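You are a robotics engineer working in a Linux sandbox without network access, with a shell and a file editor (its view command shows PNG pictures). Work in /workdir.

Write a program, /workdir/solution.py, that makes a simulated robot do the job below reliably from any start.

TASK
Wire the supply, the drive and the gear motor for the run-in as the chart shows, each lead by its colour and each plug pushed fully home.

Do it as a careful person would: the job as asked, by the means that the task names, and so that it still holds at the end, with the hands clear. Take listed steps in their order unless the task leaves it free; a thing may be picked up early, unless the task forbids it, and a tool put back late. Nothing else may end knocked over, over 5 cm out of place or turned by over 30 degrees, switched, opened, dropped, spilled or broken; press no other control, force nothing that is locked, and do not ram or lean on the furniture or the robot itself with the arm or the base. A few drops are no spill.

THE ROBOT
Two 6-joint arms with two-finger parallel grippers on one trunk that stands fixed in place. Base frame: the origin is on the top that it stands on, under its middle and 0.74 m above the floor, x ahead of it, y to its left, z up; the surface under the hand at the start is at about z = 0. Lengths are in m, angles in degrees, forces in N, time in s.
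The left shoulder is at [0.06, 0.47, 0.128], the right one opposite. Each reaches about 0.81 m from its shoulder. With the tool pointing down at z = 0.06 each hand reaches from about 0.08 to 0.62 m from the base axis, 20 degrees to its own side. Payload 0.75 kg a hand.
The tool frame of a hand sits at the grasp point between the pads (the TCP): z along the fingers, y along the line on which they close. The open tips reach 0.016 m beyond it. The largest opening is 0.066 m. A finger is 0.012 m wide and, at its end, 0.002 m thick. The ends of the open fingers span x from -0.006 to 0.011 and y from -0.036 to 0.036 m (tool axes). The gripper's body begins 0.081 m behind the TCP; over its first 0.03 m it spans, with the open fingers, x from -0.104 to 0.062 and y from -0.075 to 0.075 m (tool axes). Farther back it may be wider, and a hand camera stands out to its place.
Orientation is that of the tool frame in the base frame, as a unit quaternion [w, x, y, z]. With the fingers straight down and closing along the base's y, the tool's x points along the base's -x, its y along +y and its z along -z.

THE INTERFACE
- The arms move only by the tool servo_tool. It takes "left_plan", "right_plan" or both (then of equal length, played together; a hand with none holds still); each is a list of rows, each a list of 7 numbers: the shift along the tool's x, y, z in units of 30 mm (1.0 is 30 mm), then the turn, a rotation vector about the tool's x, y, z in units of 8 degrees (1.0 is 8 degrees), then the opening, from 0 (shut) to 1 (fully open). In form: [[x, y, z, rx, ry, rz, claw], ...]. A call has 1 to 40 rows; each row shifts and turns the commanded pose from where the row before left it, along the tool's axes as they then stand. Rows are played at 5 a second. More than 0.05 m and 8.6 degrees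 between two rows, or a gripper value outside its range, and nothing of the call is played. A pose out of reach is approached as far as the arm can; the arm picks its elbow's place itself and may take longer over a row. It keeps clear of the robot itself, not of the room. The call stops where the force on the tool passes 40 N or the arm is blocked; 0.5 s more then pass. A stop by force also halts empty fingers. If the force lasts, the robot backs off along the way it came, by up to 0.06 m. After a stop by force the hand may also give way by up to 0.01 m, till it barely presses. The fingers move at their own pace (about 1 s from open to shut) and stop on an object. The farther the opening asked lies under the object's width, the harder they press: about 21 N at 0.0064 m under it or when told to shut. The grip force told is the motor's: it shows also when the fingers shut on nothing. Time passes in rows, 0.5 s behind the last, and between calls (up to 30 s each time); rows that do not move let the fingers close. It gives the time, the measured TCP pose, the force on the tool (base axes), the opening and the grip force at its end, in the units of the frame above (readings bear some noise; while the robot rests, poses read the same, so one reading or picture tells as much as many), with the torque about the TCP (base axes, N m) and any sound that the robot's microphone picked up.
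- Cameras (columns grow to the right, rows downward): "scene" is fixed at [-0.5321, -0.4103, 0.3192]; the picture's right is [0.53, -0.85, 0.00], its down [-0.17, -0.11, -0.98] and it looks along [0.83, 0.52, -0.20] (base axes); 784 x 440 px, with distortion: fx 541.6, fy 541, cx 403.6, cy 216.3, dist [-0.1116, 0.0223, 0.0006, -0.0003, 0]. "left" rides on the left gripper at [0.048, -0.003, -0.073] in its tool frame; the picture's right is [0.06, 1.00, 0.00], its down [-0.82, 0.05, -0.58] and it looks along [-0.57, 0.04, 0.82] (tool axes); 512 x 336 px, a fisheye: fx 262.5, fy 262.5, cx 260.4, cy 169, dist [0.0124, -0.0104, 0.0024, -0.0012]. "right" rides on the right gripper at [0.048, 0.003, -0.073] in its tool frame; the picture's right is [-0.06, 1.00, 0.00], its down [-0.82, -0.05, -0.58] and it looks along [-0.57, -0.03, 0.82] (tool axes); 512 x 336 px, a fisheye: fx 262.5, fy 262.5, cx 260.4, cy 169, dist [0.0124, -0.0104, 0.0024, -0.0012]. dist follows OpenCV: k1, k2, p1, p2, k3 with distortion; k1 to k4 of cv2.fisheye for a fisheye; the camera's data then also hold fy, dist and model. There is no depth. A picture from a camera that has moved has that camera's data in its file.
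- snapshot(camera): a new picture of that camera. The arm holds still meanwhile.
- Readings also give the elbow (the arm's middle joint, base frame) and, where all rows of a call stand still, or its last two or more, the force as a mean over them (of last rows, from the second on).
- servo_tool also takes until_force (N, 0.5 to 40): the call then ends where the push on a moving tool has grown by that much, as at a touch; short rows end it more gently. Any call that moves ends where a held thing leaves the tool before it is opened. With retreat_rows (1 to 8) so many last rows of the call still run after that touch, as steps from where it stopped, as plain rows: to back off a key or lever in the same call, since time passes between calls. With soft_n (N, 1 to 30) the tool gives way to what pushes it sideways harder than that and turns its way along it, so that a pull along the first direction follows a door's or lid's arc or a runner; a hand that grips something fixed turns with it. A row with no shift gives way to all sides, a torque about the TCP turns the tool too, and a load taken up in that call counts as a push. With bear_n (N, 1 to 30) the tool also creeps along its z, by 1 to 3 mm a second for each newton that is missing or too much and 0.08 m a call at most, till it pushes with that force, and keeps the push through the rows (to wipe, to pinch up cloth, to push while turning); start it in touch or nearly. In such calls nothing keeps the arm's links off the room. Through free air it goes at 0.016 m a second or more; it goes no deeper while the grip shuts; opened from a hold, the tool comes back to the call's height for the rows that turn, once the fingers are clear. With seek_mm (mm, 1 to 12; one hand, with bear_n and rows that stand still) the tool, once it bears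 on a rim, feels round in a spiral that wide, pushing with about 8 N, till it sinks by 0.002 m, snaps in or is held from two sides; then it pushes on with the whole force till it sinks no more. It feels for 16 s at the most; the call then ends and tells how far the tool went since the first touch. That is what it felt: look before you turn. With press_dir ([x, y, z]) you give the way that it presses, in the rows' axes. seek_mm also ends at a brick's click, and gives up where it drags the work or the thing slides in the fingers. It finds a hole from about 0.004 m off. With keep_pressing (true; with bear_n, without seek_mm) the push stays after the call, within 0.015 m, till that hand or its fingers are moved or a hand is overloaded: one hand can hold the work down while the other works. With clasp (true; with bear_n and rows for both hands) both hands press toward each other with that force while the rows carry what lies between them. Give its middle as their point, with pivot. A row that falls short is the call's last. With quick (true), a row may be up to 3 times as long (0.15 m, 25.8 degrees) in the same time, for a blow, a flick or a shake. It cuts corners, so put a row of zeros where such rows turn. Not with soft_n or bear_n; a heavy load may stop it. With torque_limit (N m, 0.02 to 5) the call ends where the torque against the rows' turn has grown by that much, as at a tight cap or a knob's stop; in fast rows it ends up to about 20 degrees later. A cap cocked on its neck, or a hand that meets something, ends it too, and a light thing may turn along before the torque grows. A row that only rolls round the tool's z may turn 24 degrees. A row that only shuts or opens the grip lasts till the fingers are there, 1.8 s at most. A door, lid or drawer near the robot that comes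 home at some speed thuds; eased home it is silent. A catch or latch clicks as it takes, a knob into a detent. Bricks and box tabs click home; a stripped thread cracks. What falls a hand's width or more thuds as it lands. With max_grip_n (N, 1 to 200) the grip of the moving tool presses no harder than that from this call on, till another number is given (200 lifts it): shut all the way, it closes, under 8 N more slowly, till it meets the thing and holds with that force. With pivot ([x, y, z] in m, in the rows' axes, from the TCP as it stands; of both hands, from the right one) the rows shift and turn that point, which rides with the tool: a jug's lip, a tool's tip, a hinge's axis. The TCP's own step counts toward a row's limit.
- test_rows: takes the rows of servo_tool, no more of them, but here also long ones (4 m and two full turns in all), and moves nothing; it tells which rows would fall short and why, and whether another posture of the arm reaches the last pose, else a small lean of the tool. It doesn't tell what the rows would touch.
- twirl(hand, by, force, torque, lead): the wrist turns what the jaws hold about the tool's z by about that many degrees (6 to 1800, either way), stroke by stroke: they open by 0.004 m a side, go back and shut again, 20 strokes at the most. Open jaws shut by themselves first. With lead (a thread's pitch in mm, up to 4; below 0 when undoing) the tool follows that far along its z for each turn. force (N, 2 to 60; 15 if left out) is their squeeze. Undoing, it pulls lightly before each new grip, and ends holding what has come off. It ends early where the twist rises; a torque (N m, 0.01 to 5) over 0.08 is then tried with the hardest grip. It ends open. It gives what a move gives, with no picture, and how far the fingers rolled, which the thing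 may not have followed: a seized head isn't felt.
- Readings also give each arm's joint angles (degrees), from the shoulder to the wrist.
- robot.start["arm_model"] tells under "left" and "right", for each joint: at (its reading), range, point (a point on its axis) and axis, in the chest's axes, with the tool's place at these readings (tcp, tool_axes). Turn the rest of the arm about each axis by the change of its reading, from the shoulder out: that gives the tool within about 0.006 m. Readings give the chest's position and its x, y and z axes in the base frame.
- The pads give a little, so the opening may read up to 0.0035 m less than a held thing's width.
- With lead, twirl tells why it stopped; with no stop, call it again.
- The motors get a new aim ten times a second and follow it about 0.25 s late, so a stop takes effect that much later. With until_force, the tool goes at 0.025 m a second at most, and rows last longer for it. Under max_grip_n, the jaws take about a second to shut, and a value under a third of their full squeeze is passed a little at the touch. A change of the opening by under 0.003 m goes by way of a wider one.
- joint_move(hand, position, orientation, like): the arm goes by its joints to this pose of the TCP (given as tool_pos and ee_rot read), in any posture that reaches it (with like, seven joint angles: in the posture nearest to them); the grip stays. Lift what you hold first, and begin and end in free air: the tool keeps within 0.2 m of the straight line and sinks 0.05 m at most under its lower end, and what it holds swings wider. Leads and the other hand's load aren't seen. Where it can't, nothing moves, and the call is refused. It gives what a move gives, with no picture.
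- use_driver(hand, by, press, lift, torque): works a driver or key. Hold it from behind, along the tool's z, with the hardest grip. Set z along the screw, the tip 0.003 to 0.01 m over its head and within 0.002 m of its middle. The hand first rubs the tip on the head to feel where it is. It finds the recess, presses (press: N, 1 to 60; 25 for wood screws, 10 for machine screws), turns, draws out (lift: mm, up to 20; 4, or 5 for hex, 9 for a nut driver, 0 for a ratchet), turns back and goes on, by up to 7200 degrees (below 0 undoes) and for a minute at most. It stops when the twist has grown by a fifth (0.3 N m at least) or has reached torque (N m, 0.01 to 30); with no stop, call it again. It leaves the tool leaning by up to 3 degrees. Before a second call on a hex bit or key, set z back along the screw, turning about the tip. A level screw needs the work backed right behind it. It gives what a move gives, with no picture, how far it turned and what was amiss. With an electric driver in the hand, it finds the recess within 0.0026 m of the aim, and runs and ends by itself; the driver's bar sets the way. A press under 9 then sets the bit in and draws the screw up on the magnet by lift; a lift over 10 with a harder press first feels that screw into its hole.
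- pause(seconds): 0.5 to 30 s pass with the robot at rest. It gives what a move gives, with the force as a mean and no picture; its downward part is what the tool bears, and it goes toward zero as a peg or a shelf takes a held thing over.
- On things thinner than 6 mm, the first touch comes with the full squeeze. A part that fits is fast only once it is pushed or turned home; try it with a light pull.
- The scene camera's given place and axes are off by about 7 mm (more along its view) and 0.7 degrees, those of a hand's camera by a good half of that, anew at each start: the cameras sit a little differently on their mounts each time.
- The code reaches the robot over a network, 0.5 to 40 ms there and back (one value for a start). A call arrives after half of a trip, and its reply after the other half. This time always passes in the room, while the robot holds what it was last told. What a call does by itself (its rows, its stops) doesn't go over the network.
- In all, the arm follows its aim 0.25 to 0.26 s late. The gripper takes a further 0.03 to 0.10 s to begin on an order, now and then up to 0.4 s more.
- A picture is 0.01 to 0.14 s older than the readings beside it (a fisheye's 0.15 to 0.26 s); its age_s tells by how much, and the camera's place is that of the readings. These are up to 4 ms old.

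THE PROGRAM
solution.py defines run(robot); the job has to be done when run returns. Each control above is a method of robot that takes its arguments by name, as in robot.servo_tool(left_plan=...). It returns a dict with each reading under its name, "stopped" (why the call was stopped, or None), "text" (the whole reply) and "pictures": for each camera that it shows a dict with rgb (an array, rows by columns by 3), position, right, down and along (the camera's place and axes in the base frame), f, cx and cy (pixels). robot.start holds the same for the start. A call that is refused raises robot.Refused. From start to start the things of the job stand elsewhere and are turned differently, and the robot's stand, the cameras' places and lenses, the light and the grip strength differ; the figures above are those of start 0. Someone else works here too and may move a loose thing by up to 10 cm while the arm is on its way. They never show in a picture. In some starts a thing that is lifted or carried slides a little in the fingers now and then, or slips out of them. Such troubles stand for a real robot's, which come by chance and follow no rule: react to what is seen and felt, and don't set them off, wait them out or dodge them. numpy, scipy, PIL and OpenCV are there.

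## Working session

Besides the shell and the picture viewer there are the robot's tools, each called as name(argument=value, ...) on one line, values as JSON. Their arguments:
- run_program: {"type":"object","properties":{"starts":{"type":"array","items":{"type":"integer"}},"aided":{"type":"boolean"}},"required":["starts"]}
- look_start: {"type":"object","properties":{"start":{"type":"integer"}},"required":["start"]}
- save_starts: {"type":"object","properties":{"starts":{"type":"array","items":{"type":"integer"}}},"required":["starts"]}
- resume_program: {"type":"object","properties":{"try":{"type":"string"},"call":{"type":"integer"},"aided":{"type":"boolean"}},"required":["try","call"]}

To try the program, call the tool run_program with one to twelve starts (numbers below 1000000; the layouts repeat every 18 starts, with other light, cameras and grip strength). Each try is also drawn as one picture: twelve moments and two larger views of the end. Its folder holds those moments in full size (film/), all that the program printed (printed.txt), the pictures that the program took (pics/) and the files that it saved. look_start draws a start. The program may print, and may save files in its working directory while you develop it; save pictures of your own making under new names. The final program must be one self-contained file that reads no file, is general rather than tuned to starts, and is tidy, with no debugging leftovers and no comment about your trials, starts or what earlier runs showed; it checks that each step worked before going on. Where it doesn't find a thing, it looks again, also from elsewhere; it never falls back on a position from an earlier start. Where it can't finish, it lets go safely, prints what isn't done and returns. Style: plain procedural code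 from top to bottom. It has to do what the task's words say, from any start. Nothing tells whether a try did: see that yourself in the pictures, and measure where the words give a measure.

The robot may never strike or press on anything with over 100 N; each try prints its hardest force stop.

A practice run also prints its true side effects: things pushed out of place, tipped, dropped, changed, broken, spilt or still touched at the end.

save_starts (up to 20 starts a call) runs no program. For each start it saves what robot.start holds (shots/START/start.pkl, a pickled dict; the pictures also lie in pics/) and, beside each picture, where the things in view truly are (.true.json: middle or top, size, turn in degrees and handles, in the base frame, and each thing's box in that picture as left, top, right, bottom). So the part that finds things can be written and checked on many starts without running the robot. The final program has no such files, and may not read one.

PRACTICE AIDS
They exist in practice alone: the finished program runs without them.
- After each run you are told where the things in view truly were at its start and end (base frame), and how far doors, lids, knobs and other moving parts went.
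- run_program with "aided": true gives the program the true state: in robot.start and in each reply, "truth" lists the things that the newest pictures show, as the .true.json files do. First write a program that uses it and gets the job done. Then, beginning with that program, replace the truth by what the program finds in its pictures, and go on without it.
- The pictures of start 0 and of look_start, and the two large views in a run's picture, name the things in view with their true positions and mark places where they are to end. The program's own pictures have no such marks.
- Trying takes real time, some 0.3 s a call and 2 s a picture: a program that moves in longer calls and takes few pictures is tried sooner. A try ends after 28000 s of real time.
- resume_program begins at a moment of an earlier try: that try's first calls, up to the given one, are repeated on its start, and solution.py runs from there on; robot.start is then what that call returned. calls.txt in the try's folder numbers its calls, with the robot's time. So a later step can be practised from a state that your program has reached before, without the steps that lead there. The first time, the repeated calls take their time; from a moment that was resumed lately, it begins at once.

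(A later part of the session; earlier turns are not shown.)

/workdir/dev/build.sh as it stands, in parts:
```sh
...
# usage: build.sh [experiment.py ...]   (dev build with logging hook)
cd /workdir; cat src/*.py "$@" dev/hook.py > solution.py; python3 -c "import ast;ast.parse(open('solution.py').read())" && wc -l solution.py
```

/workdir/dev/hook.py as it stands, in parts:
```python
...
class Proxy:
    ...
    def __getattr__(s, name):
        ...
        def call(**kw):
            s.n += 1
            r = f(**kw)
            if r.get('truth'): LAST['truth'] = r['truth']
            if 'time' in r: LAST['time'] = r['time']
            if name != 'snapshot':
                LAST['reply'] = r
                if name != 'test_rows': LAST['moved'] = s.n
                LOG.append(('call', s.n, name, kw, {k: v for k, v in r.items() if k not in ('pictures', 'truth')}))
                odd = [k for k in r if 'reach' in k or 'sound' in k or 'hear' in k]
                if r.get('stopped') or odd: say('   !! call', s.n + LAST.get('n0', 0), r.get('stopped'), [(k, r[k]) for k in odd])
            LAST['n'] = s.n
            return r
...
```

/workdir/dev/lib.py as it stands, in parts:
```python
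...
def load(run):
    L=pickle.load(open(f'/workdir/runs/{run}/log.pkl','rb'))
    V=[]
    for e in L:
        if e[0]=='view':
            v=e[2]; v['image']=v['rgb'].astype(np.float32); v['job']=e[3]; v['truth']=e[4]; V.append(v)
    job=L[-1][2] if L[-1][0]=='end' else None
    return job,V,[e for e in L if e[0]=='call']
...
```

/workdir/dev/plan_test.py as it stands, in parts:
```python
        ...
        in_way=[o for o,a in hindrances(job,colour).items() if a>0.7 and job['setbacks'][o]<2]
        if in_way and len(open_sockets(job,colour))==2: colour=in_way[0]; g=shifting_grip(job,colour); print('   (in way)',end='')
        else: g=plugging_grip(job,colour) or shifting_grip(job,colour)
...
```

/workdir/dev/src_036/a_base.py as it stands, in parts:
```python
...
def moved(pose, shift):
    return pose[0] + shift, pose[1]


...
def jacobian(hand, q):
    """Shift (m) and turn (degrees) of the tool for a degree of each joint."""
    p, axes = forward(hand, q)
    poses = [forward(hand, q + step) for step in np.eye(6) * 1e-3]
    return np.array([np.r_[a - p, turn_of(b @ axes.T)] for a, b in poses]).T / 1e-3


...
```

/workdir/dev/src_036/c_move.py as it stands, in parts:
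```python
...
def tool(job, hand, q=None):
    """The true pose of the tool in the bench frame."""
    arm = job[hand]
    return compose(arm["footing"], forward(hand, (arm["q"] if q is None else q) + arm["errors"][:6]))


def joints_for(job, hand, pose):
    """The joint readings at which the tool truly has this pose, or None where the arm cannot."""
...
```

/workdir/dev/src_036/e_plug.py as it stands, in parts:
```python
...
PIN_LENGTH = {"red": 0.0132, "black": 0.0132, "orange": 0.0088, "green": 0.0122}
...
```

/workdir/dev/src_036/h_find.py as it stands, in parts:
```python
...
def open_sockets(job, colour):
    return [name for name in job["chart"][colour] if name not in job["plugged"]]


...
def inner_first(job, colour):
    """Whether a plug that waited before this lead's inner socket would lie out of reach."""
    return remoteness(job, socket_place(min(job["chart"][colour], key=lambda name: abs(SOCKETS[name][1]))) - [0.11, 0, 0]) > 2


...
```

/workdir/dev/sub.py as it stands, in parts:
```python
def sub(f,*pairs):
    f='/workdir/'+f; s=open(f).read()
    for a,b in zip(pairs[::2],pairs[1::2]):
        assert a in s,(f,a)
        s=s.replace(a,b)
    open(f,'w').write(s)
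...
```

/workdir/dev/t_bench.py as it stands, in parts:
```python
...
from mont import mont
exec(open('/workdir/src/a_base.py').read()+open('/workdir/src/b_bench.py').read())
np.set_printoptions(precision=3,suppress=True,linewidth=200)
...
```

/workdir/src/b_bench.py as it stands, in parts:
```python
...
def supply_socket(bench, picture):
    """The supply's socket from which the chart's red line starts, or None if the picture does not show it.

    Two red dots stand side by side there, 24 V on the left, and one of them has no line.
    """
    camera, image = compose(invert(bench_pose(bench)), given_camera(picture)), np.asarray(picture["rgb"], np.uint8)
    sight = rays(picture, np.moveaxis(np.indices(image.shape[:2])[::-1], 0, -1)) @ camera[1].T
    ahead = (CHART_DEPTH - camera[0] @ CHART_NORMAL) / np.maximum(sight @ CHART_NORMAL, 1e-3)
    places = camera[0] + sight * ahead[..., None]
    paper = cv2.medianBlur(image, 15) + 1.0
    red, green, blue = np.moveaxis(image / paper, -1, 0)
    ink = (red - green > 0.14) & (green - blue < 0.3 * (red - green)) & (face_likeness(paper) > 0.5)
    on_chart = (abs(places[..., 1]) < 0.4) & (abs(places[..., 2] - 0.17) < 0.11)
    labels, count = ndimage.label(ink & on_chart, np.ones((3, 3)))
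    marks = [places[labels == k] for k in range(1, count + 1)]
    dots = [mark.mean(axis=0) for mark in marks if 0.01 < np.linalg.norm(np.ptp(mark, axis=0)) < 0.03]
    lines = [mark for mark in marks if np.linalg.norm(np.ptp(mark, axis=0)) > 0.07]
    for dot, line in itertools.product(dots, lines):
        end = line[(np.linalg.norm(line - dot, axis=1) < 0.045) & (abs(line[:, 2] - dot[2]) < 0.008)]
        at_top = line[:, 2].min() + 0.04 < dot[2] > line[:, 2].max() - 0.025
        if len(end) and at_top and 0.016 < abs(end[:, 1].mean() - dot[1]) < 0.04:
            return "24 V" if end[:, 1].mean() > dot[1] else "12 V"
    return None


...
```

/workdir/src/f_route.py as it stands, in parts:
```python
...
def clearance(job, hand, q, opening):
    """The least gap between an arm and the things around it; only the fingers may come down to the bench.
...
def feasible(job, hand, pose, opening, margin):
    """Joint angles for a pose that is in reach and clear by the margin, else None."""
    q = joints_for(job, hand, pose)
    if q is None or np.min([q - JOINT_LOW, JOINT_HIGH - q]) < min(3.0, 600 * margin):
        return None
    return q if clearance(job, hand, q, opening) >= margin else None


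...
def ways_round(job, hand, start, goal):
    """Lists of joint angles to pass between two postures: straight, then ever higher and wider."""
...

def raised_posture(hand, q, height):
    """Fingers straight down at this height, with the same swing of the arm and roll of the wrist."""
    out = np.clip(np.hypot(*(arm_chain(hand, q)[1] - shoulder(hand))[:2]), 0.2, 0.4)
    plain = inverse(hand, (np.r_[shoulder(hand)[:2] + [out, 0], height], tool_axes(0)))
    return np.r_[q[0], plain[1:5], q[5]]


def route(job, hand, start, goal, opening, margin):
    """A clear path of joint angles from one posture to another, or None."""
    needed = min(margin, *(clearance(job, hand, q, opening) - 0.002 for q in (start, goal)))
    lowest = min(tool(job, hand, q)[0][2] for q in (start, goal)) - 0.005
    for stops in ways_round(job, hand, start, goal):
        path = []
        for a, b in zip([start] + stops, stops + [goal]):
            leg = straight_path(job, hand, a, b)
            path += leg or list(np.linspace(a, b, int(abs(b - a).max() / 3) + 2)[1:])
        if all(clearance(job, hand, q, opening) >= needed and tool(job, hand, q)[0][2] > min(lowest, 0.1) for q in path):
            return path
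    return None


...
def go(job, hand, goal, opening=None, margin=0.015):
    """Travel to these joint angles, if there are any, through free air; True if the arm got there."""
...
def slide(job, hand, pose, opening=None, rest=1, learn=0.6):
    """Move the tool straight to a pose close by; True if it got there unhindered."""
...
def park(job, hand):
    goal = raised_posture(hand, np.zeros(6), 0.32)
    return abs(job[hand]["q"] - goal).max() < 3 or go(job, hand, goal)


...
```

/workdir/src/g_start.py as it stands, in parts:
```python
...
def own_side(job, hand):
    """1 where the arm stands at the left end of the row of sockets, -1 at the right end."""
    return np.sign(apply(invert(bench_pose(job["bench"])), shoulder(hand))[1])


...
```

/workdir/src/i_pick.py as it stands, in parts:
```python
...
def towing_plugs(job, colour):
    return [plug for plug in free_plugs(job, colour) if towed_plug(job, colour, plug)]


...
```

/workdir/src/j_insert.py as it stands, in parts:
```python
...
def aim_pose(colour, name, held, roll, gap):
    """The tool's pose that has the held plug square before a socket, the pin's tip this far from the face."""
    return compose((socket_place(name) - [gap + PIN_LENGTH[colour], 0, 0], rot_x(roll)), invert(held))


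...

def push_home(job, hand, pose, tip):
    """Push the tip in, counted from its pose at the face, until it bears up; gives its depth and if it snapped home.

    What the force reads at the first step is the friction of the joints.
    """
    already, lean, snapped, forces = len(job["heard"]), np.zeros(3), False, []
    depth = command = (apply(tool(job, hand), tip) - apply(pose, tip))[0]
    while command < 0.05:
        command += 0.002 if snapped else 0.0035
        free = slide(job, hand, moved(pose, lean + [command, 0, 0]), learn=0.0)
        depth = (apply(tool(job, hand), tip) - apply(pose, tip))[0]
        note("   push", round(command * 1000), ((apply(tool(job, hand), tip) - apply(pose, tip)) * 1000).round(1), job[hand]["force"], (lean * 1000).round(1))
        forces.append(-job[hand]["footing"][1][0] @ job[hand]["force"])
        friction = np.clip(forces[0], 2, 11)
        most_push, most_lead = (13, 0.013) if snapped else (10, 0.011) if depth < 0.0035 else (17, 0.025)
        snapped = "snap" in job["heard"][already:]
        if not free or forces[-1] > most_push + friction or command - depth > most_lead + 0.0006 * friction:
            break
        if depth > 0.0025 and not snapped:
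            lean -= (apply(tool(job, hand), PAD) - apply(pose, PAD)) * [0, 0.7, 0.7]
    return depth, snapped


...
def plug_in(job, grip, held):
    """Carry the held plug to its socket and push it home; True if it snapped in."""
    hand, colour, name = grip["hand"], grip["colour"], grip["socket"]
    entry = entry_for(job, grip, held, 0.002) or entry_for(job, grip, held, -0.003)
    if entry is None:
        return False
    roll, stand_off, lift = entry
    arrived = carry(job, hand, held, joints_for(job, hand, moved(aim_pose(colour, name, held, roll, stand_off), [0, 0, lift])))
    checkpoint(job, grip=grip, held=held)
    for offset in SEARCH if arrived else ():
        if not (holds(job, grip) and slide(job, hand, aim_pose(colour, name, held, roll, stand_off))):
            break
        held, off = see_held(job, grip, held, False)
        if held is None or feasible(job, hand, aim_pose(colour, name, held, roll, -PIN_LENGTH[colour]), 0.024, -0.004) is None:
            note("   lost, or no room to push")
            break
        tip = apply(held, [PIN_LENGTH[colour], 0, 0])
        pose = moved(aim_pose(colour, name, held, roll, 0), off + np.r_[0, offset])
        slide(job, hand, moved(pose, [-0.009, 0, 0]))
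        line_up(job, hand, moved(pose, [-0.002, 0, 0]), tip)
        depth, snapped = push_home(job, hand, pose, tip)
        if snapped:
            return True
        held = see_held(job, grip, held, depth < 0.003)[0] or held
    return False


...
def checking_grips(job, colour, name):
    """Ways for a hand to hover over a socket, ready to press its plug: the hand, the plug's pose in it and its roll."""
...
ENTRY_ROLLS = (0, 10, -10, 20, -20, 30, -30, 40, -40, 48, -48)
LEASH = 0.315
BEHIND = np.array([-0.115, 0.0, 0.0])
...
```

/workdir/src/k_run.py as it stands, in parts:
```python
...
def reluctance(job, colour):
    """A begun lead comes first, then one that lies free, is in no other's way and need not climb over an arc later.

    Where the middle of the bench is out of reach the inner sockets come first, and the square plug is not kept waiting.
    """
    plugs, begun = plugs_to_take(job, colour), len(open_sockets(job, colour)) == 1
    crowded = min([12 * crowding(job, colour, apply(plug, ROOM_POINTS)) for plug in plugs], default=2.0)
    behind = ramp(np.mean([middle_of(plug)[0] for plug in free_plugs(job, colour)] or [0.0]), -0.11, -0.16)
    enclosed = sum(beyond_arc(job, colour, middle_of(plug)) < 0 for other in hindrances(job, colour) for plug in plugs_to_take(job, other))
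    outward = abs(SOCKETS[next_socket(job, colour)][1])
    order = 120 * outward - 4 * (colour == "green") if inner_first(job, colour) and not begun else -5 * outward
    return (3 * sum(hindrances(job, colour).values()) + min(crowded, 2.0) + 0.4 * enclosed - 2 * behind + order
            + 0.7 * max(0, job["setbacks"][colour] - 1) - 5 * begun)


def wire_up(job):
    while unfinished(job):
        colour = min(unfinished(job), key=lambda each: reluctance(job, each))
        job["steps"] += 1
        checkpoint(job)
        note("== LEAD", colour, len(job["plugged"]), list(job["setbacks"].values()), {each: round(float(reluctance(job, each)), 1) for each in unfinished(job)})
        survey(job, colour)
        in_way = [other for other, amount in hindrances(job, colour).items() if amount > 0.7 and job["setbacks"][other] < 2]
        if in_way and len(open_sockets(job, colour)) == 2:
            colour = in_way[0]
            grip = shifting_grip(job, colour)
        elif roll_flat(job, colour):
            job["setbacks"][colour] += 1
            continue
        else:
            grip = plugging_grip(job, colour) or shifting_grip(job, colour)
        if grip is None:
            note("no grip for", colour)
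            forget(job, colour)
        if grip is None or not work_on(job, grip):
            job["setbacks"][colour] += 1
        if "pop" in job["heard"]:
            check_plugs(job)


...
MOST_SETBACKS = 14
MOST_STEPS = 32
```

```bash
cd /workdir; export OMP_NUM_THREADS=1; python3 - <<'E'
import sys; sys.path.insert(0,'dev')
from sub import *
sub('src/b_bench.py','at_top = line[:, 2].min() + 0.04 < dot[2] > line[:, 2].max() - 0.025','at_top = dot[2] > max(line[:, 2].min() + 0.04, line[:, 2].max() - 0.025)')
sub('src/f_route.py','def raised_posture(hand, q, height):','''def ways_aside(job, hand, start, goal):
    """Ways that begin or end along the faces, for an arm that is too stretched to rise."""
    shift = [0, 0.12 * own_side(job, hand), 0.015]
    first, last = (joints_for(job, hand, moved(tool(job, hand, q), shift)) for q in (start, goal))
    if first is not None:
        yield from ([first] + stops for stops in ways_round(job, hand, first, goal))
    if last is not None:
        yield from (stops + [last] for stops in ways_round(job, hand, start, last))


def raised_posture(hand, q, height):''',
'for stops in ways_round(job, hand, start, goal):\n        path = []','for stops in itertools.chain(ways_round(job, hand, start, goal), ways_aside(job, hand, start, goal)):\n        path = []',
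'[:2]), 0.2, 0.4)','[:2]), 0.28, 0.4)',
'< 3 or go(job, hand, goal)','< 3 or go(job, hand, goal) or go(job, hand, goal, margin=0.002)')
sub('src/k_run.py','order = 120 * outward - 4 * (colour == "green") if inner_first(job, colour) and not begun else -5 * outward',
 'urgent = colour == "green" and bool(towing_plugs(job, colour))\n    order = 120 * outward - 12 * urgent if inner_first(job, colour) and not begun else -5 * outward',
 'Where the middle of the bench is out of reach the inner sockets come first, and the square plug is not kept waiting.',
 'Where the middle of the bench is out of reach the inner sockets come first; but before that the green lead is towed\n    clear, as the others might drag it there.',
 'MOST_STEPS = 32','MOST_STEPS = 60')
sub('src/j_insert.py','def push_home(job, hand, pose, tip):','''def sideways_give(job, hand):
    """How far the soft arm gives way along the faces for each metre that it gives way under a push toward them."""
    slope = job[hand]["footing"][1] @ jacobian(hand, job[hand]["q"])[:3]
    give = slope @ (slope[0] / JOINT_STIFFNESS)
    return give[1] / give[0]


def push_home(job, hand, pose, tip):''',
'free = slide(job, hand, moved(pose, lean + [command, 0, 0]), learn=0.0)','aside = (depth > 0.0025) * (command - depth) * sideways_give(job, hand)\n        free = slide(job, hand, moved(pose, lean + [command, aside, 0]), learn=0.0)',
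'''        if held is None or feasible(job, hand, aim_pose(colour, name, held, roll, -PIN_LENGTH[colour]), 0.024, -0.004) is None:
''','''        if held is None or any(feasible(job, hand, aim_pose(colour, name, held, roll, gap), 0.024, -0.004) is None
                               for gap in (0.009, -PIN_LENGTH[colour])):
''',
'LEASH = 0.315','JOINT_STIFFNESS = np.array([2.6, 4.0, 4.9, 1.2, 2.4, 0.2])\nLEASH = 0.315')
E
dev/build.sh; cat > /tmp/b7.py <<'E'
import sys; sys.path.insert(0,'/workdir/dev')
from lib import *
job,V,C=load('037_start11')
goal=raised_posture('left',np.zeros(6),0.32); print(goal, job['left']['q'], clearance(job,'left',job['left']['q'],0.034), sideways_give(job,'left'))
t=time.time(); p=route(job,'left',job['left']['q'],goal,0.034,0.015); print(p and len(p),time.time()-t)
print([(a,c) for a,b,c,d in checking_grips(dict(job,working='left'),'green','ENCODER')])
E
python3 /tmp/b7.py; timeout 400 python3 dev/plan_test.py "[11]"
```

```text
2158 solution.py
[  0.    -12.621  85.975  -0.    106.646   0.   ] [  37.606   36.141   66.516   28.202   71.443 -152.5  ] 0.014003154857971701 0.6366566560575774
35 0.26934170722961426
[('left', 0), ('left', 0), ('left', 0), ('left', 0)]
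--- layout 11
   (in way)   left orange None body [-0.134 -0.178] -99 s/p/r 180 10 10 open 0.031 cost 1.7 t 2
         lay [-0.03 -0.45] -90
         towed [-0.056 -0.165] 101
   left green None body [-0.065 -0.278] -75 s/p/r 20 10 0 open 0.030 cost 2.0 t 4
         lay [-0.03 -0.54] -60
         towed [-0.107 -0.27 ] 98
   right black None body [-0.05   0.156] 93 s/p/r 0 10 -10 open 0.031 cost 1.3 t 6
         lay [-0.09  0.48] 90
         towed [-0.068  0.196] -83
   left orange MOTOR body [-0.056 -0.165] 101 s/p/r 0 5 -11 open 0.031 cost 3.6 t 7
   left orange None body [-0.062 -0.273] -85 s/p/r -160 -5 -10 open 0.037 cost 2.8 t 15
         lay [-0.08 -0.21] 30
   left orange motor POWER body [-0.08 -0.21] 30 s/p/r 0 14 5 open 0.031 cost 1.0 t 16
   right black - body [-0.068  0.196] -83 s/p/r 0 19 11 open 0.031 cost 2.6 t 16
   right black 0 V body [-0.098  0.28 ] 85 s/p/r 180 -27 0 open 0.031 cost 2.9 t 22
   right red None body [-0.129  0.243] 79 s/p/r 0 10 0 open 0.031 cost 1.0 t 24
         lay [-0.03  0.51] 90
         towed [-0.093  0.236] -110
   right red + body [-0.093  0.236] -110 s/p/r 0 19 0 open 0.031 cost 1.6 t 25
         pull [-0.093  0.236] to [-0.1    0.081  0.09 ] -78 end [-0.03  0.51] -> [-0.056  0.412] 74
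   right red 24 V body [-0.065  0.328] 85 s/p/r 0 19 -11 open 0.031 cost 0.7 t 26
   left green ENCODER body [-0.107 -0.27 ] 98 s/p/r 0 1 0 open 0.031 cost 2.9 t 26
   left green motor ENCODER body [-0.073 -0.331] -85 s/p/r 196 -21 -5 open 0.036 cost 4.2 t 29
```

```bash
cd /workdir; export OMP_NUM_THREADS=1; python3 - <<'E'
import sys; sys.path.insert(0,'dev')
from sub import *
sub('src/k_run.py','if in_way and len(open_sockets(job, colour)) == 2:','if in_way and len(open_sockets(job, colour)) == 2 and not towing_plugs(job, colour):')
sub('dev/plan_test.py','if in_way and len(open_sockets(job,colour))==2:','if in_way and len(open_sockets(job,colour))==2 and not towing_plugs(job,colour):')
sub('dev/hook.py',"odd = [k for k in r if 'reach' in k or 'sound' in k or 'hear' in k]","odd = [k for k in r if 'reach' in k or 'sound' in k or 'hear' in k or 'leant' in k]")
E
dev/build.sh; timeout 400 python3 dev/plan_test.py "[11]" | head -12; rm -rf dev/src_038; cp -r src dev/src_038
```

```text
2158 solution.py
--- layout 11
   left green None body [-0.065 -0.278] -75 s/p/r 0 10 10 open 0.031 cost 1.4 t 4
         lay [-0.03 -0.54] -60
         towed [-0.107 -0.27 ] 98
   left orange None body [-0.134 -0.178] -99 s/p/r 180 10 10 open 0.031 cost 1.7 t 7
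         lay [-0.06 -0.48] -90
         towed [-0.074 -0.194] 97
   left orange MOTOR body [-0.074 -0.194] 97 s/p/r 0 1 -5 open 0.031 cost 3.5 t 8
   left orange None body [-0.082 -0.276] -85 s/p/r 180 10 0 open 0.024 cost 1.3 t 16
         lay [-0.08 -0.21] 60
   left orange motor POWER body [-0.08 -0.21] 60 s/p/r 0 19 0 open 0.031 cost 0.7 t 17
   right black None body [-0.05   0.156] 93 s/p/r 0 10 -10 open 0.031 cost 1.3 t 20
Traceback (most recent call last):
  File "/workdir/dev/plan_test.py", line 35, in <module>
    print('  ',*show_grip(g),'t %.0f'%time.process_time(),flush=True); h=g['hand']
    ~~~~~^^^^^^^^^^^^^^^^^^^^^^^^^^^^^^^^^^^^^^^^^^^^^^^^^^^^^^^^^^^^
BrokenPipeError: [Errno 32] Broken pipe
Exception ignored on flushing sys.stdout:
BrokenPipeError: [Errno 32] Broken pipe
```

run_program(starts=[18,19,20,21,22,23])

```text
start 18: the program ran to its end; ended at 1696 s after 977 calls; force stops 2, the hardest at 57 N; side effects: none; picture: runs/038_start18/film.png
truly, at the start (base frame, m): red lead middle [0.143, 0.141, 0.003]; red plug middle [0.181, 0.318, 0.008], turned -11.0 degrees; red plug middle [0.112, -0.037, 0.008], turned 176.0 degrees; black lead middle [0.174, 0.03, 0.003]; black plug middle [0.19, 0.207, 0.008], turned -12.0 degrees; black plug middle [0.183, -0.149, 0.008], turned -175.0 degrees; orange lead middle [0.082, -0.028, 0.007]; orange plug middle [0.082, 0.145, 0.008], turned -176.0 degrees; orange plug middle [0.027, -0.196, 0.008], turned 172.0 degrees; green lead middle [0.073, -0.065, 0.003]; green plug middle [0.046, 0.112, 0.008], turned 8.0 degrees; green plug middle [0.097, -0.241, 0.008], turned -178.0 degrees; wiring chart middle [0.516, -0.015, 0.142], turned -109.0 degrees
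truly, at the end (base frame, m): red lead middle [0.145, 0.187, 0.037]; red plug middle [0.222, 0.29, 0.048], turned -90.0 degrees; red plug middle [0.222, 0.072, 0.048], turned -89.0 degrees; black lead middle [0.147, 0.129, 0.035]; black plug middle [0.222, 0.19, 0.047], turned -89.0 degrees; black plug middle [0.221, 0.02, 0.048], turned -15.0 degrees; orange lead middle [0.199, -0.095, 0.073]; orange plug middle [0.22, -0.036, 0.049], turned 88.0 degrees; orange plug middle [0.219, -0.218, 0.048], turned -36.0 degrees; green lead middle [0.134, -0.18, 0.032]; green plug middle [0.221, -0.093, 0.048], turned -88.0 degrees; green plug middle [0.221, -0.278, 0.048], turned -90.0 degrees
cpu 196 s, robot time 1696.5, calls 977

start 19: the program ran to its end; ended at 791 s after 425 calls; force stops 0; side effects: none; picture: runs/038_start19/film.png
truly, at the start (base frame, m): red lead middle [0.087, -0.011, 0.003]; red plug middle [0.064, 0.168, 0.008], turned 8.0 degrees; red plug middle [0.111, -0.189, 0.008], turned -173.0 degrees; black lead middle [0.19, -0.056, 0.003]; black plug middle [0.187, 0.123, 0.008], turned 0.0 degrees; black plug middle [0.194, -0.234, 0.008], turned 180.0 degrees; orange lead middle [0.135, -0.107, 0.003]; orange plug middle [0.141, 0.07, 0.008], turned -2.0 degrees; orange plug middle [0.13, -0.285, 0.008], turned 178.0 degrees; green lead middle [0.18, -0.176, 0.004]; green plug middle [0.218, -0.001, 0.008], turned -14.0 degrees; green plug middle [0.153, -0.353, 0.008], turned 172.0 degrees; wiring chart middle [0.491, -0.075, 0.142], turned -107.0 degrees
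truly, at the end (base frame, m): red lead middle [0.145, 0.128, 0.025]; red plug middle [0.222, 0.24, 0.048], turned -89.0 degrees; red plug middle [0.222, 0.022, 0.048], turned -90.0 degrees; black lead middle [0.143, 0.079, 0.028]; black plug middle [0.222, 0.14, 0.048], turned -90.0 degrees; black plug middle [0.222, -0.03, 0.048], turned -89.0 degrees; orange lead middle [0.137, -0.174, 0.024]; orange plug middle [0.22, -0.086, 0.048], turned -90.0 degrees; orange plug middle [0.22, -0.27, 0.047], turned -90.0 degrees; green lead middle [0.162, -0.219, 0.031]; green plug middle [0.221, -0.142, 0.048], turned -90.0 degrees; green plug middle [0.221, -0.328, 0.048], turned -90.0 degrees
cpu 98 s, robot time 790.5, calls 425

start 20: the program ran to its end; ended at 646 s after 345 calls; force stops 0; side effects: none; picture: runs/038_start20/film.png
truly, at the start (base frame, m): red lead middle [0.116, 0.096, 0.003]; red plug middle [0.114, 0.276, 0.008], turned 1.0 degrees; red plug middle [0.119, -0.084, 0.008], turned -179.0 degrees; black lead middle [0.184, 0.038, 0.003]; black plug middle [0.168, 0.216, 0.008], turned 3.0 degrees; black plug middle [0.215, -0.14, 0.008], turned -168.0 degrees; orange lead middle [0.17, -0.096, 0.003]; orange plug middle [0.149, 0.081, 0.008], turned 7.0 degrees; orange plug middle [0.192, -0.273, 0.008], turned -173.0 degrees; green lead middle [0.044, 0.033, 0.003]; green plug middle [0.06, 0.211, 0.008], turned -5.0 degrees; green plug middle [0.027, -0.146, 0.008], turned 175.0 degrees; wiring chart middle [0.542, -0.04, 0.142], turned -101.0 degrees
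truly, at the end (base frame, m): red lead middle [0.141, 0.136, 0.034]; red plug middle [0.222, 0.24, 0.048], turned -90.0 degrees; red plug middle [0.222, 0.022, 0.048], turned -90.0 degrees; black lead middle [0.153, 0.033, 0.038]; black plug middle [0.222, 0.14, 0.048], turned 34.0 degrees; black plug middle [0.222, -0.03, 0.048], turned 90.0 degrees; orange lead middle [0.137, -0.172, 0.027]; orange plug middle [0.22, -0.086, 0.048], turned -90.0 degrees; orange plug middle [0.22, -0.27, 0.048], turned -90.0 degrees; green lead middle [0.135, -0.228, 0.031]; green plug middle [0.221, -0.142, 0.048], turned -90.0 degrees; green plug middle [0.221, -0.328, 0.048], turned -90.0 degrees
cpu 81 s, robot time 645.9, calls 345

start 21: the program ran to its end; ended at 952 s after 442 calls; force stops 0; side effects: none; picture: runs/038_start21/film.png
truly, at the start (base frame, m): red lead middle [0.125, 0.109, 0.003]; red plug middle [0.134, 0.289, 0.008], turned -3.0 degrees; red plug middle [0.116, -0.071, 0.008], turned 177.0 degrees; black lead middle [0.175, 0.018, 0.003]; black plug middle [0.175, 0.198, 0.008], turned 0.0 degrees; black plug middle [0.178, -0.161, 0.008], turned 175.0 degrees; orange lead middle [0.156, -0.173, 0.004]; orange plug middle [0.212, -0.007, 0.008], turned -24.0 degrees; orange plug middle [0.126, -0.348, 0.008], turned 170.0 degrees; green lead middle [0.057, -0.086, 0.003]; green plug middle [0.057, 0.094, 0.008], turned 0.0 degrees; green plug middle [0.057, -0.265, 0.008], turned -180.0 degrees
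truly, at the end (base frame, m): red lead middle [0.143, 0.139, 0.032]; red plug middle [0.222, 0.24, 0.048], turned -90.0 degrees; red plug middle [0.222, 0.022, 0.048], turned -89.0 degrees; black lead middle [0.135, 0.063, 0.023]; black plug middle [0.222, 0.14, 0.048], turned -90.0 degrees; black plug middle [0.222, -0.03, 0.048], turned -90.0 degrees; orange lead middle [0.135, -0.184, 0.039]; orange plug middle [0.22, -0.086, 0.048], turned 90.0 degrees; orange plug middle [0.219, -0.27, 0.049], turned 88.0 degrees; green lead middle [0.135, -0.228, 0.032]; green plug middle [0.221, -0.142, 0.048], turned -90.0 degrees; green plug middle [0.221, -0.328, 0.048], turned -90.0 degrees
cpu 135 s, robot time 952.0, calls 442

start 22: the program ran to its end; ended at 630 s after 357 calls; force stops 0; side effects: none; picture: runs/038_start22/film.png
truly, at the start (base frame, m): red lead middle [0.047, -0.021, 0.003]; red plug middle [0.064, 0.158, 0.008], turned -5.0 degrees; red plug middle [0.03, -0.2, 0.008], turned 175.0 degrees; black lead middle [0.191, -0.022, 0.003]; black plug middle [0.177, 0.157, 0.008], turned 5.0 degrees; black plug middle [0.205, -0.202, 0.008], turned -175.0 degrees; orange lead middle [0.142, -0.028, 0.003]; orange plug middle [0.134, 0.148, 0.008], turned 0.0 degrees; orange plug middle [0.169, -0.204, 0.008], turned -167.0 degrees; green lead middle [0.113, -0.162, 0.003]; green plug middle [0.074, 0.013, 0.008], turned 13.0 degrees; green plug middle [0.152, -0.337, 0.008], turned -167.0 degrees; wiring chart middle [0.538, -0.059, 0.142], turned -97.0 degrees
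truly, at the end (base frame, m): red lead middle [0.143, 0.132, 0.027]; red plug middle [0.222, 0.24, 0.048], turned -89.0 degrees; red plug middle [0.222, 0.022, 0.048], turned -90.0 degrees; black lead middle [0.145, 0.078, 0.029]; black plug middle [0.222, 0.14, 0.048], turned -90.0 degrees; black plug middle [0.222, -0.03, 0.048], turned -90.0 degrees; orange lead middle [0.138, -0.185, 0.026]; orange plug middle [0.22, -0.086, 0.047], turned -156.0 degrees; orange plug middle [0.22, -0.27, 0.048], turned -90.0 degrees; green lead middle [0.133, -0.226, 0.047]; green plug middle [0.221, -0.143, 0.049], turned -89.0 degrees; green plug middle [0.221, -0.328, 0.048], turned -91.0 degrees
cpu 78 s, robot time 629.8, calls 357

start 23: the program ran to its end; ended at 34 s after 21 calls; force stops 0; side effects: none; picture: runs/038_start23/film.png
truly, at the start (base frame, m): red lead middle [0.144, 0.083, 0.004]; red plug middle [0.14, 0.257, 0.008], turned -7.0 degrees; red plug middle [0.101, -0.078, 0.008], turned 148.0 degrees; black lead middle [0.188, -0.071, 0.003]; black plug middle [0.183, 0.108, 0.008], turned 2.0 degrees; black plug middle [0.194, -0.251, 0.008], turned -178.0 degrees; orange lead middle [0.147, -0.022, 0.007]; orange plug middle [0.209, 0.134, 0.011], turned -39.0 degrees; orange plug middle [0.133, -0.197, 0.008], turned 179.0 degrees; green lead middle [0.052, -0.025, 0.003]; green plug middle [0.042, 0.154, 0.008], turned 3.0 degrees; green plug middle [0.062, -0.205, 0.008], turned -177.0 degrees; wiring chart middle [0.44, -0.035, 0.142], turned -104.0 degrees
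truly, at the end (base frame, m): red lead middle [0.144, 0.083, 0.004]; red plug middle [0.14, 0.257, 0.008], turned -7.0 degrees; red plug middle [0.101, -0.078, 0.008], turned 148.0 degrees; black lead middle [0.188, -0.071, 0.003]; black plug middle [0.183, 0.108, 0.008], turned 2.0 degrees; black plug middle [0.194, -0.251, 0.008], turned -178.0 degrees; orange lead middle [0.147, -0.022, 0.007]; orange plug middle [0.209, 0.134, 0.011], turned -39.0 degrees; orange plug middle [0.133, -0.197, 0.008], turned 179.0 degrees; green lead middle [0.052, -0.025, 0.003]; green plug middle [0.042, 0.154, 0.008], turned 3.0 degrees; green plug middle [0.062, -0.205, 0.008], turned -177.0 degrees; wiring chart middle [0.44, -0.035, 0.142], turned -104.0 degrees
Not done: the red lead is not plugged into 24 V.
Not done: the red lead is not plugged into +.
Not done: the black lead is not plugged into 0 V.
Not done: the black lead is not plugged into -.
Not done: the orange lead is not plugged into MOTOR.
Not done: the orange lead is not plugged into motor POWER.
Not done: the green lead is not plugged into ENCODER.
Not done: the green lead is not plugged into motor ENCODER.
cpu 1 s, robot time 33.5, calls 21
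```

```bash
cd /workdir; ls runs | tail -20; ls runs/038_start23 runs/038_start23/pics; cat runs/038_start23/printed.txt; cat runs/038_start23/notes.txt | head -30
```

```text
029_start14
029_start17
030_start14
031_start14
032_start14
033_start14
034_start14
035_start10
035_start12
035_start13
035_start14
035_start17
036_start11
037_start11
038_start18
038_start19
038_start20
038_start21
038_start22
038_start23
runs/038_start23:
calls.txt
film
film.png
log.pkl
notes.txt
pics
printed.txt
solution.py

runs/038_start23/pics:
000_left.json
000_left.png
000_right.json
000_right.png
000_scene.json
000_scene.png
006_scene.json
006_scene.png
007_left.json
007_left.png
008_right.json
008_right.png
014_scene.json
014_scene.png
015_left.json
015_left.png
016_right.json
016_right.png
023_scene.json
023_scene.png
024_left.json
024_left.png
025_right.json
025_right.png
Not done: the red lead is not plugged into 24 V.
Not done: the red lead is not plugged into +.
Not done: the black lead is not plugged into 0 V.
Not done: the black lead is not plugged into -.
Not done: the orange lead is not plugged into MOTOR.
Not done: the orange lead is not plugged into motor POWER.
Not done: the green lead is not plugged into ENCODER.
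Not done: the green lead is not plugged into motor ENCODER.
cpu 1 s, robot time 33.5, calls 21
```

```bash
cd /workdir; wc -l src/*.py; cat src/b_bench.py
```

```text
   219 src/a_base.py
    88 src/b_bench.py
   122 src/c_move.py
   175 src/d_calib.py
   102 src/e_plug.py
   192 src/f_route.py
    90 src/g_start.py
   293 src/h_find.py
   436 src/i_pick.py
   236 src/j_insert.py
   134 src/k_run.py
  2087 total


# ---------------------------------------------------------------- finding the sockets

def socket_place(name):
    return np.array([0.0, SOCKETS[name][1], SOCKET_HEIGHT])


def bench_pose(place):
    return np.array([place[0], place[1], 0.0]), rot_z(place[2])


def blobs(picture, colour):
    """Middles of the small compact patches of a colour."""
    mask = ndimage.binary_fill_holes(likeness(picture["rgb"], colour) > 0.4).astype(np.uint8)
    _, _, stats, middles = cv2.connectedComponentsWithStats(mask)
    size, longest = stats[:, cv2.CC_STAT_AREA], stats[:, 2:4].max(axis=1)
    return middles[(size >= 6) & (longest < 60) & (size > 0.15 * longest ** 2)]


def find_bench(picture):
    """Rough (x, y, turn) of the row of sockets from one picture, or None."""
    camera = given_camera(picture)
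    names = [name for name in SOCKETS if SOCKETS[name][0] != "black"]
    places = np.array([socket_place(name) for name in names])
    pixels = {colour: blobs(picture, colour) for colour in ("red", "orange", "green")}
    seen = []
    for k, name in enumerate(names):
        for pixel in pixels[SOCKETS[name][0]]:
            spot = on_level(picture, camera, pixel, SOCKET_HEIGHT)
            if np.hypot(*spot[:2]) < 0.9:
                seen.append((k, pixel, spot))
    best = (3.0, None)
    for (i, _, a), (j, _, b) in itertools.combinations(seen, 2):
        apart = places[i, 1] - places[j, 1]
        if apart < 0.1 or abs(np.linalg.norm(a - b) / apart - 1) > 0.15:
            continue
        along = (a - b) / apart
        expected = project(picture, apply(invert(camera), a + np.outer(places[:, 1] - places[i, 1], along)))
        matches = {}
        for k, pixel, _ in seen:
            miss = np.linalg.norm(pixel - expected[k]) / picture["f"] * np.linalg.norm(a - camera[0])
            if miss < matches.get(k, (0.009,))[0]:
                matches[k] = (miss, pixel)
        score = sum(1 - 0.5 * miss / 0.009 for miss, _ in matches.values())
        place = np.r_[(a - places[i, 1] * along)[:2], np.degrees(np.arctan2(-along[0], along[1]))]
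        if score > best[0] and apply(invert(bench_pose(place)), camera[0])[0] < -0.03:
            best = (score, place, matches)
    if best[1] is None:
        return None
    _, place, matches = best

    def residual(x):
        view = camera[0] + x[3:6], turn(x[6:]) @ camera[1]
        expected = project(picture, apply(compose(invert(view), bench_pose(x)), places[list(matches)]))
        return (expected - [pixel for _, pixel in matches.values()]).ravel()

    start = np.r_[place, np.zeros(6)]
    return least_squares(residual, start, start, np.r_[0.1, 0.1, 10, [0.005] * 3, [0.7] * 3])[:3]


def supply_socket(bench, picture):
    """The supply's socket from which the chart's red line starts, or None if the picture does not show it.

    Two red dots stand side by side there, 24 V on the left, and one of them has no line.
    """
    camera, image = compose(invert(bench_pose(bench)), given_camera(picture)), np.asarray(picture["rgb"], np.uint8)
    sight = rays(picture, np.moveaxis(np.indices(image.shape[:2])[::-1], 0, -1)) @ camera[1].T
    ahead = (CHART_DEPTH - camera[0] @ CHART_NORMAL) / np.maximum(sight @ CHART_NORMAL, 1e-3)
    places = camera[0] + sight * ahead[..., None]
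    paper = cv2.medianBlur(image, 15) + 1.0
    red, green, blue = np.moveaxis(image / paper, -1, 0)
    ink = (red - green > 0.14) & (green - blue < 0.3 * (red - green)) & (face_likeness(paper) > 0.5)
    on_chart = (abs(places[..., 1]) < 0.4) & (abs(places[..., 2] - 0.17) < 0.11)
    labels, count = ndimage.label(ink & on_chart, np.ones((3, 3)))
    marks = [places[labels == k] for k in range(1, count + 1)]
    dots = [mark.mean(axis=0) for mark in marks if 0.01 < np.linalg.norm(np.ptp(mark, axis=0)) < 0.03]
    lines = [mark for mark in marks if np.linalg.norm(np.ptp(mark, axis=0)) > 0.07]
    for dot, line in itertools.product(dots, lines):
        end = line[(np.linalg.norm(line - dot, axis=1) < 0.045) & (abs(line[:, 2] - dot[2]) < 0.008)]
        at_top = dot[2] > max(line[:, 2].min() + 0.04, line[:, 2].max() - 0.025)
        if len(end) and at_top and 0.016 < abs(end[:, 1].mean() - dot[1]) < 0.04:
            return "24 V" if end[:, 1].mean() > dot[1] else "12 V"
    return None


CHART_NORMAL = np.array([0.87, 0.0, -0.5])
CHART_DEPTH = 0.17
```

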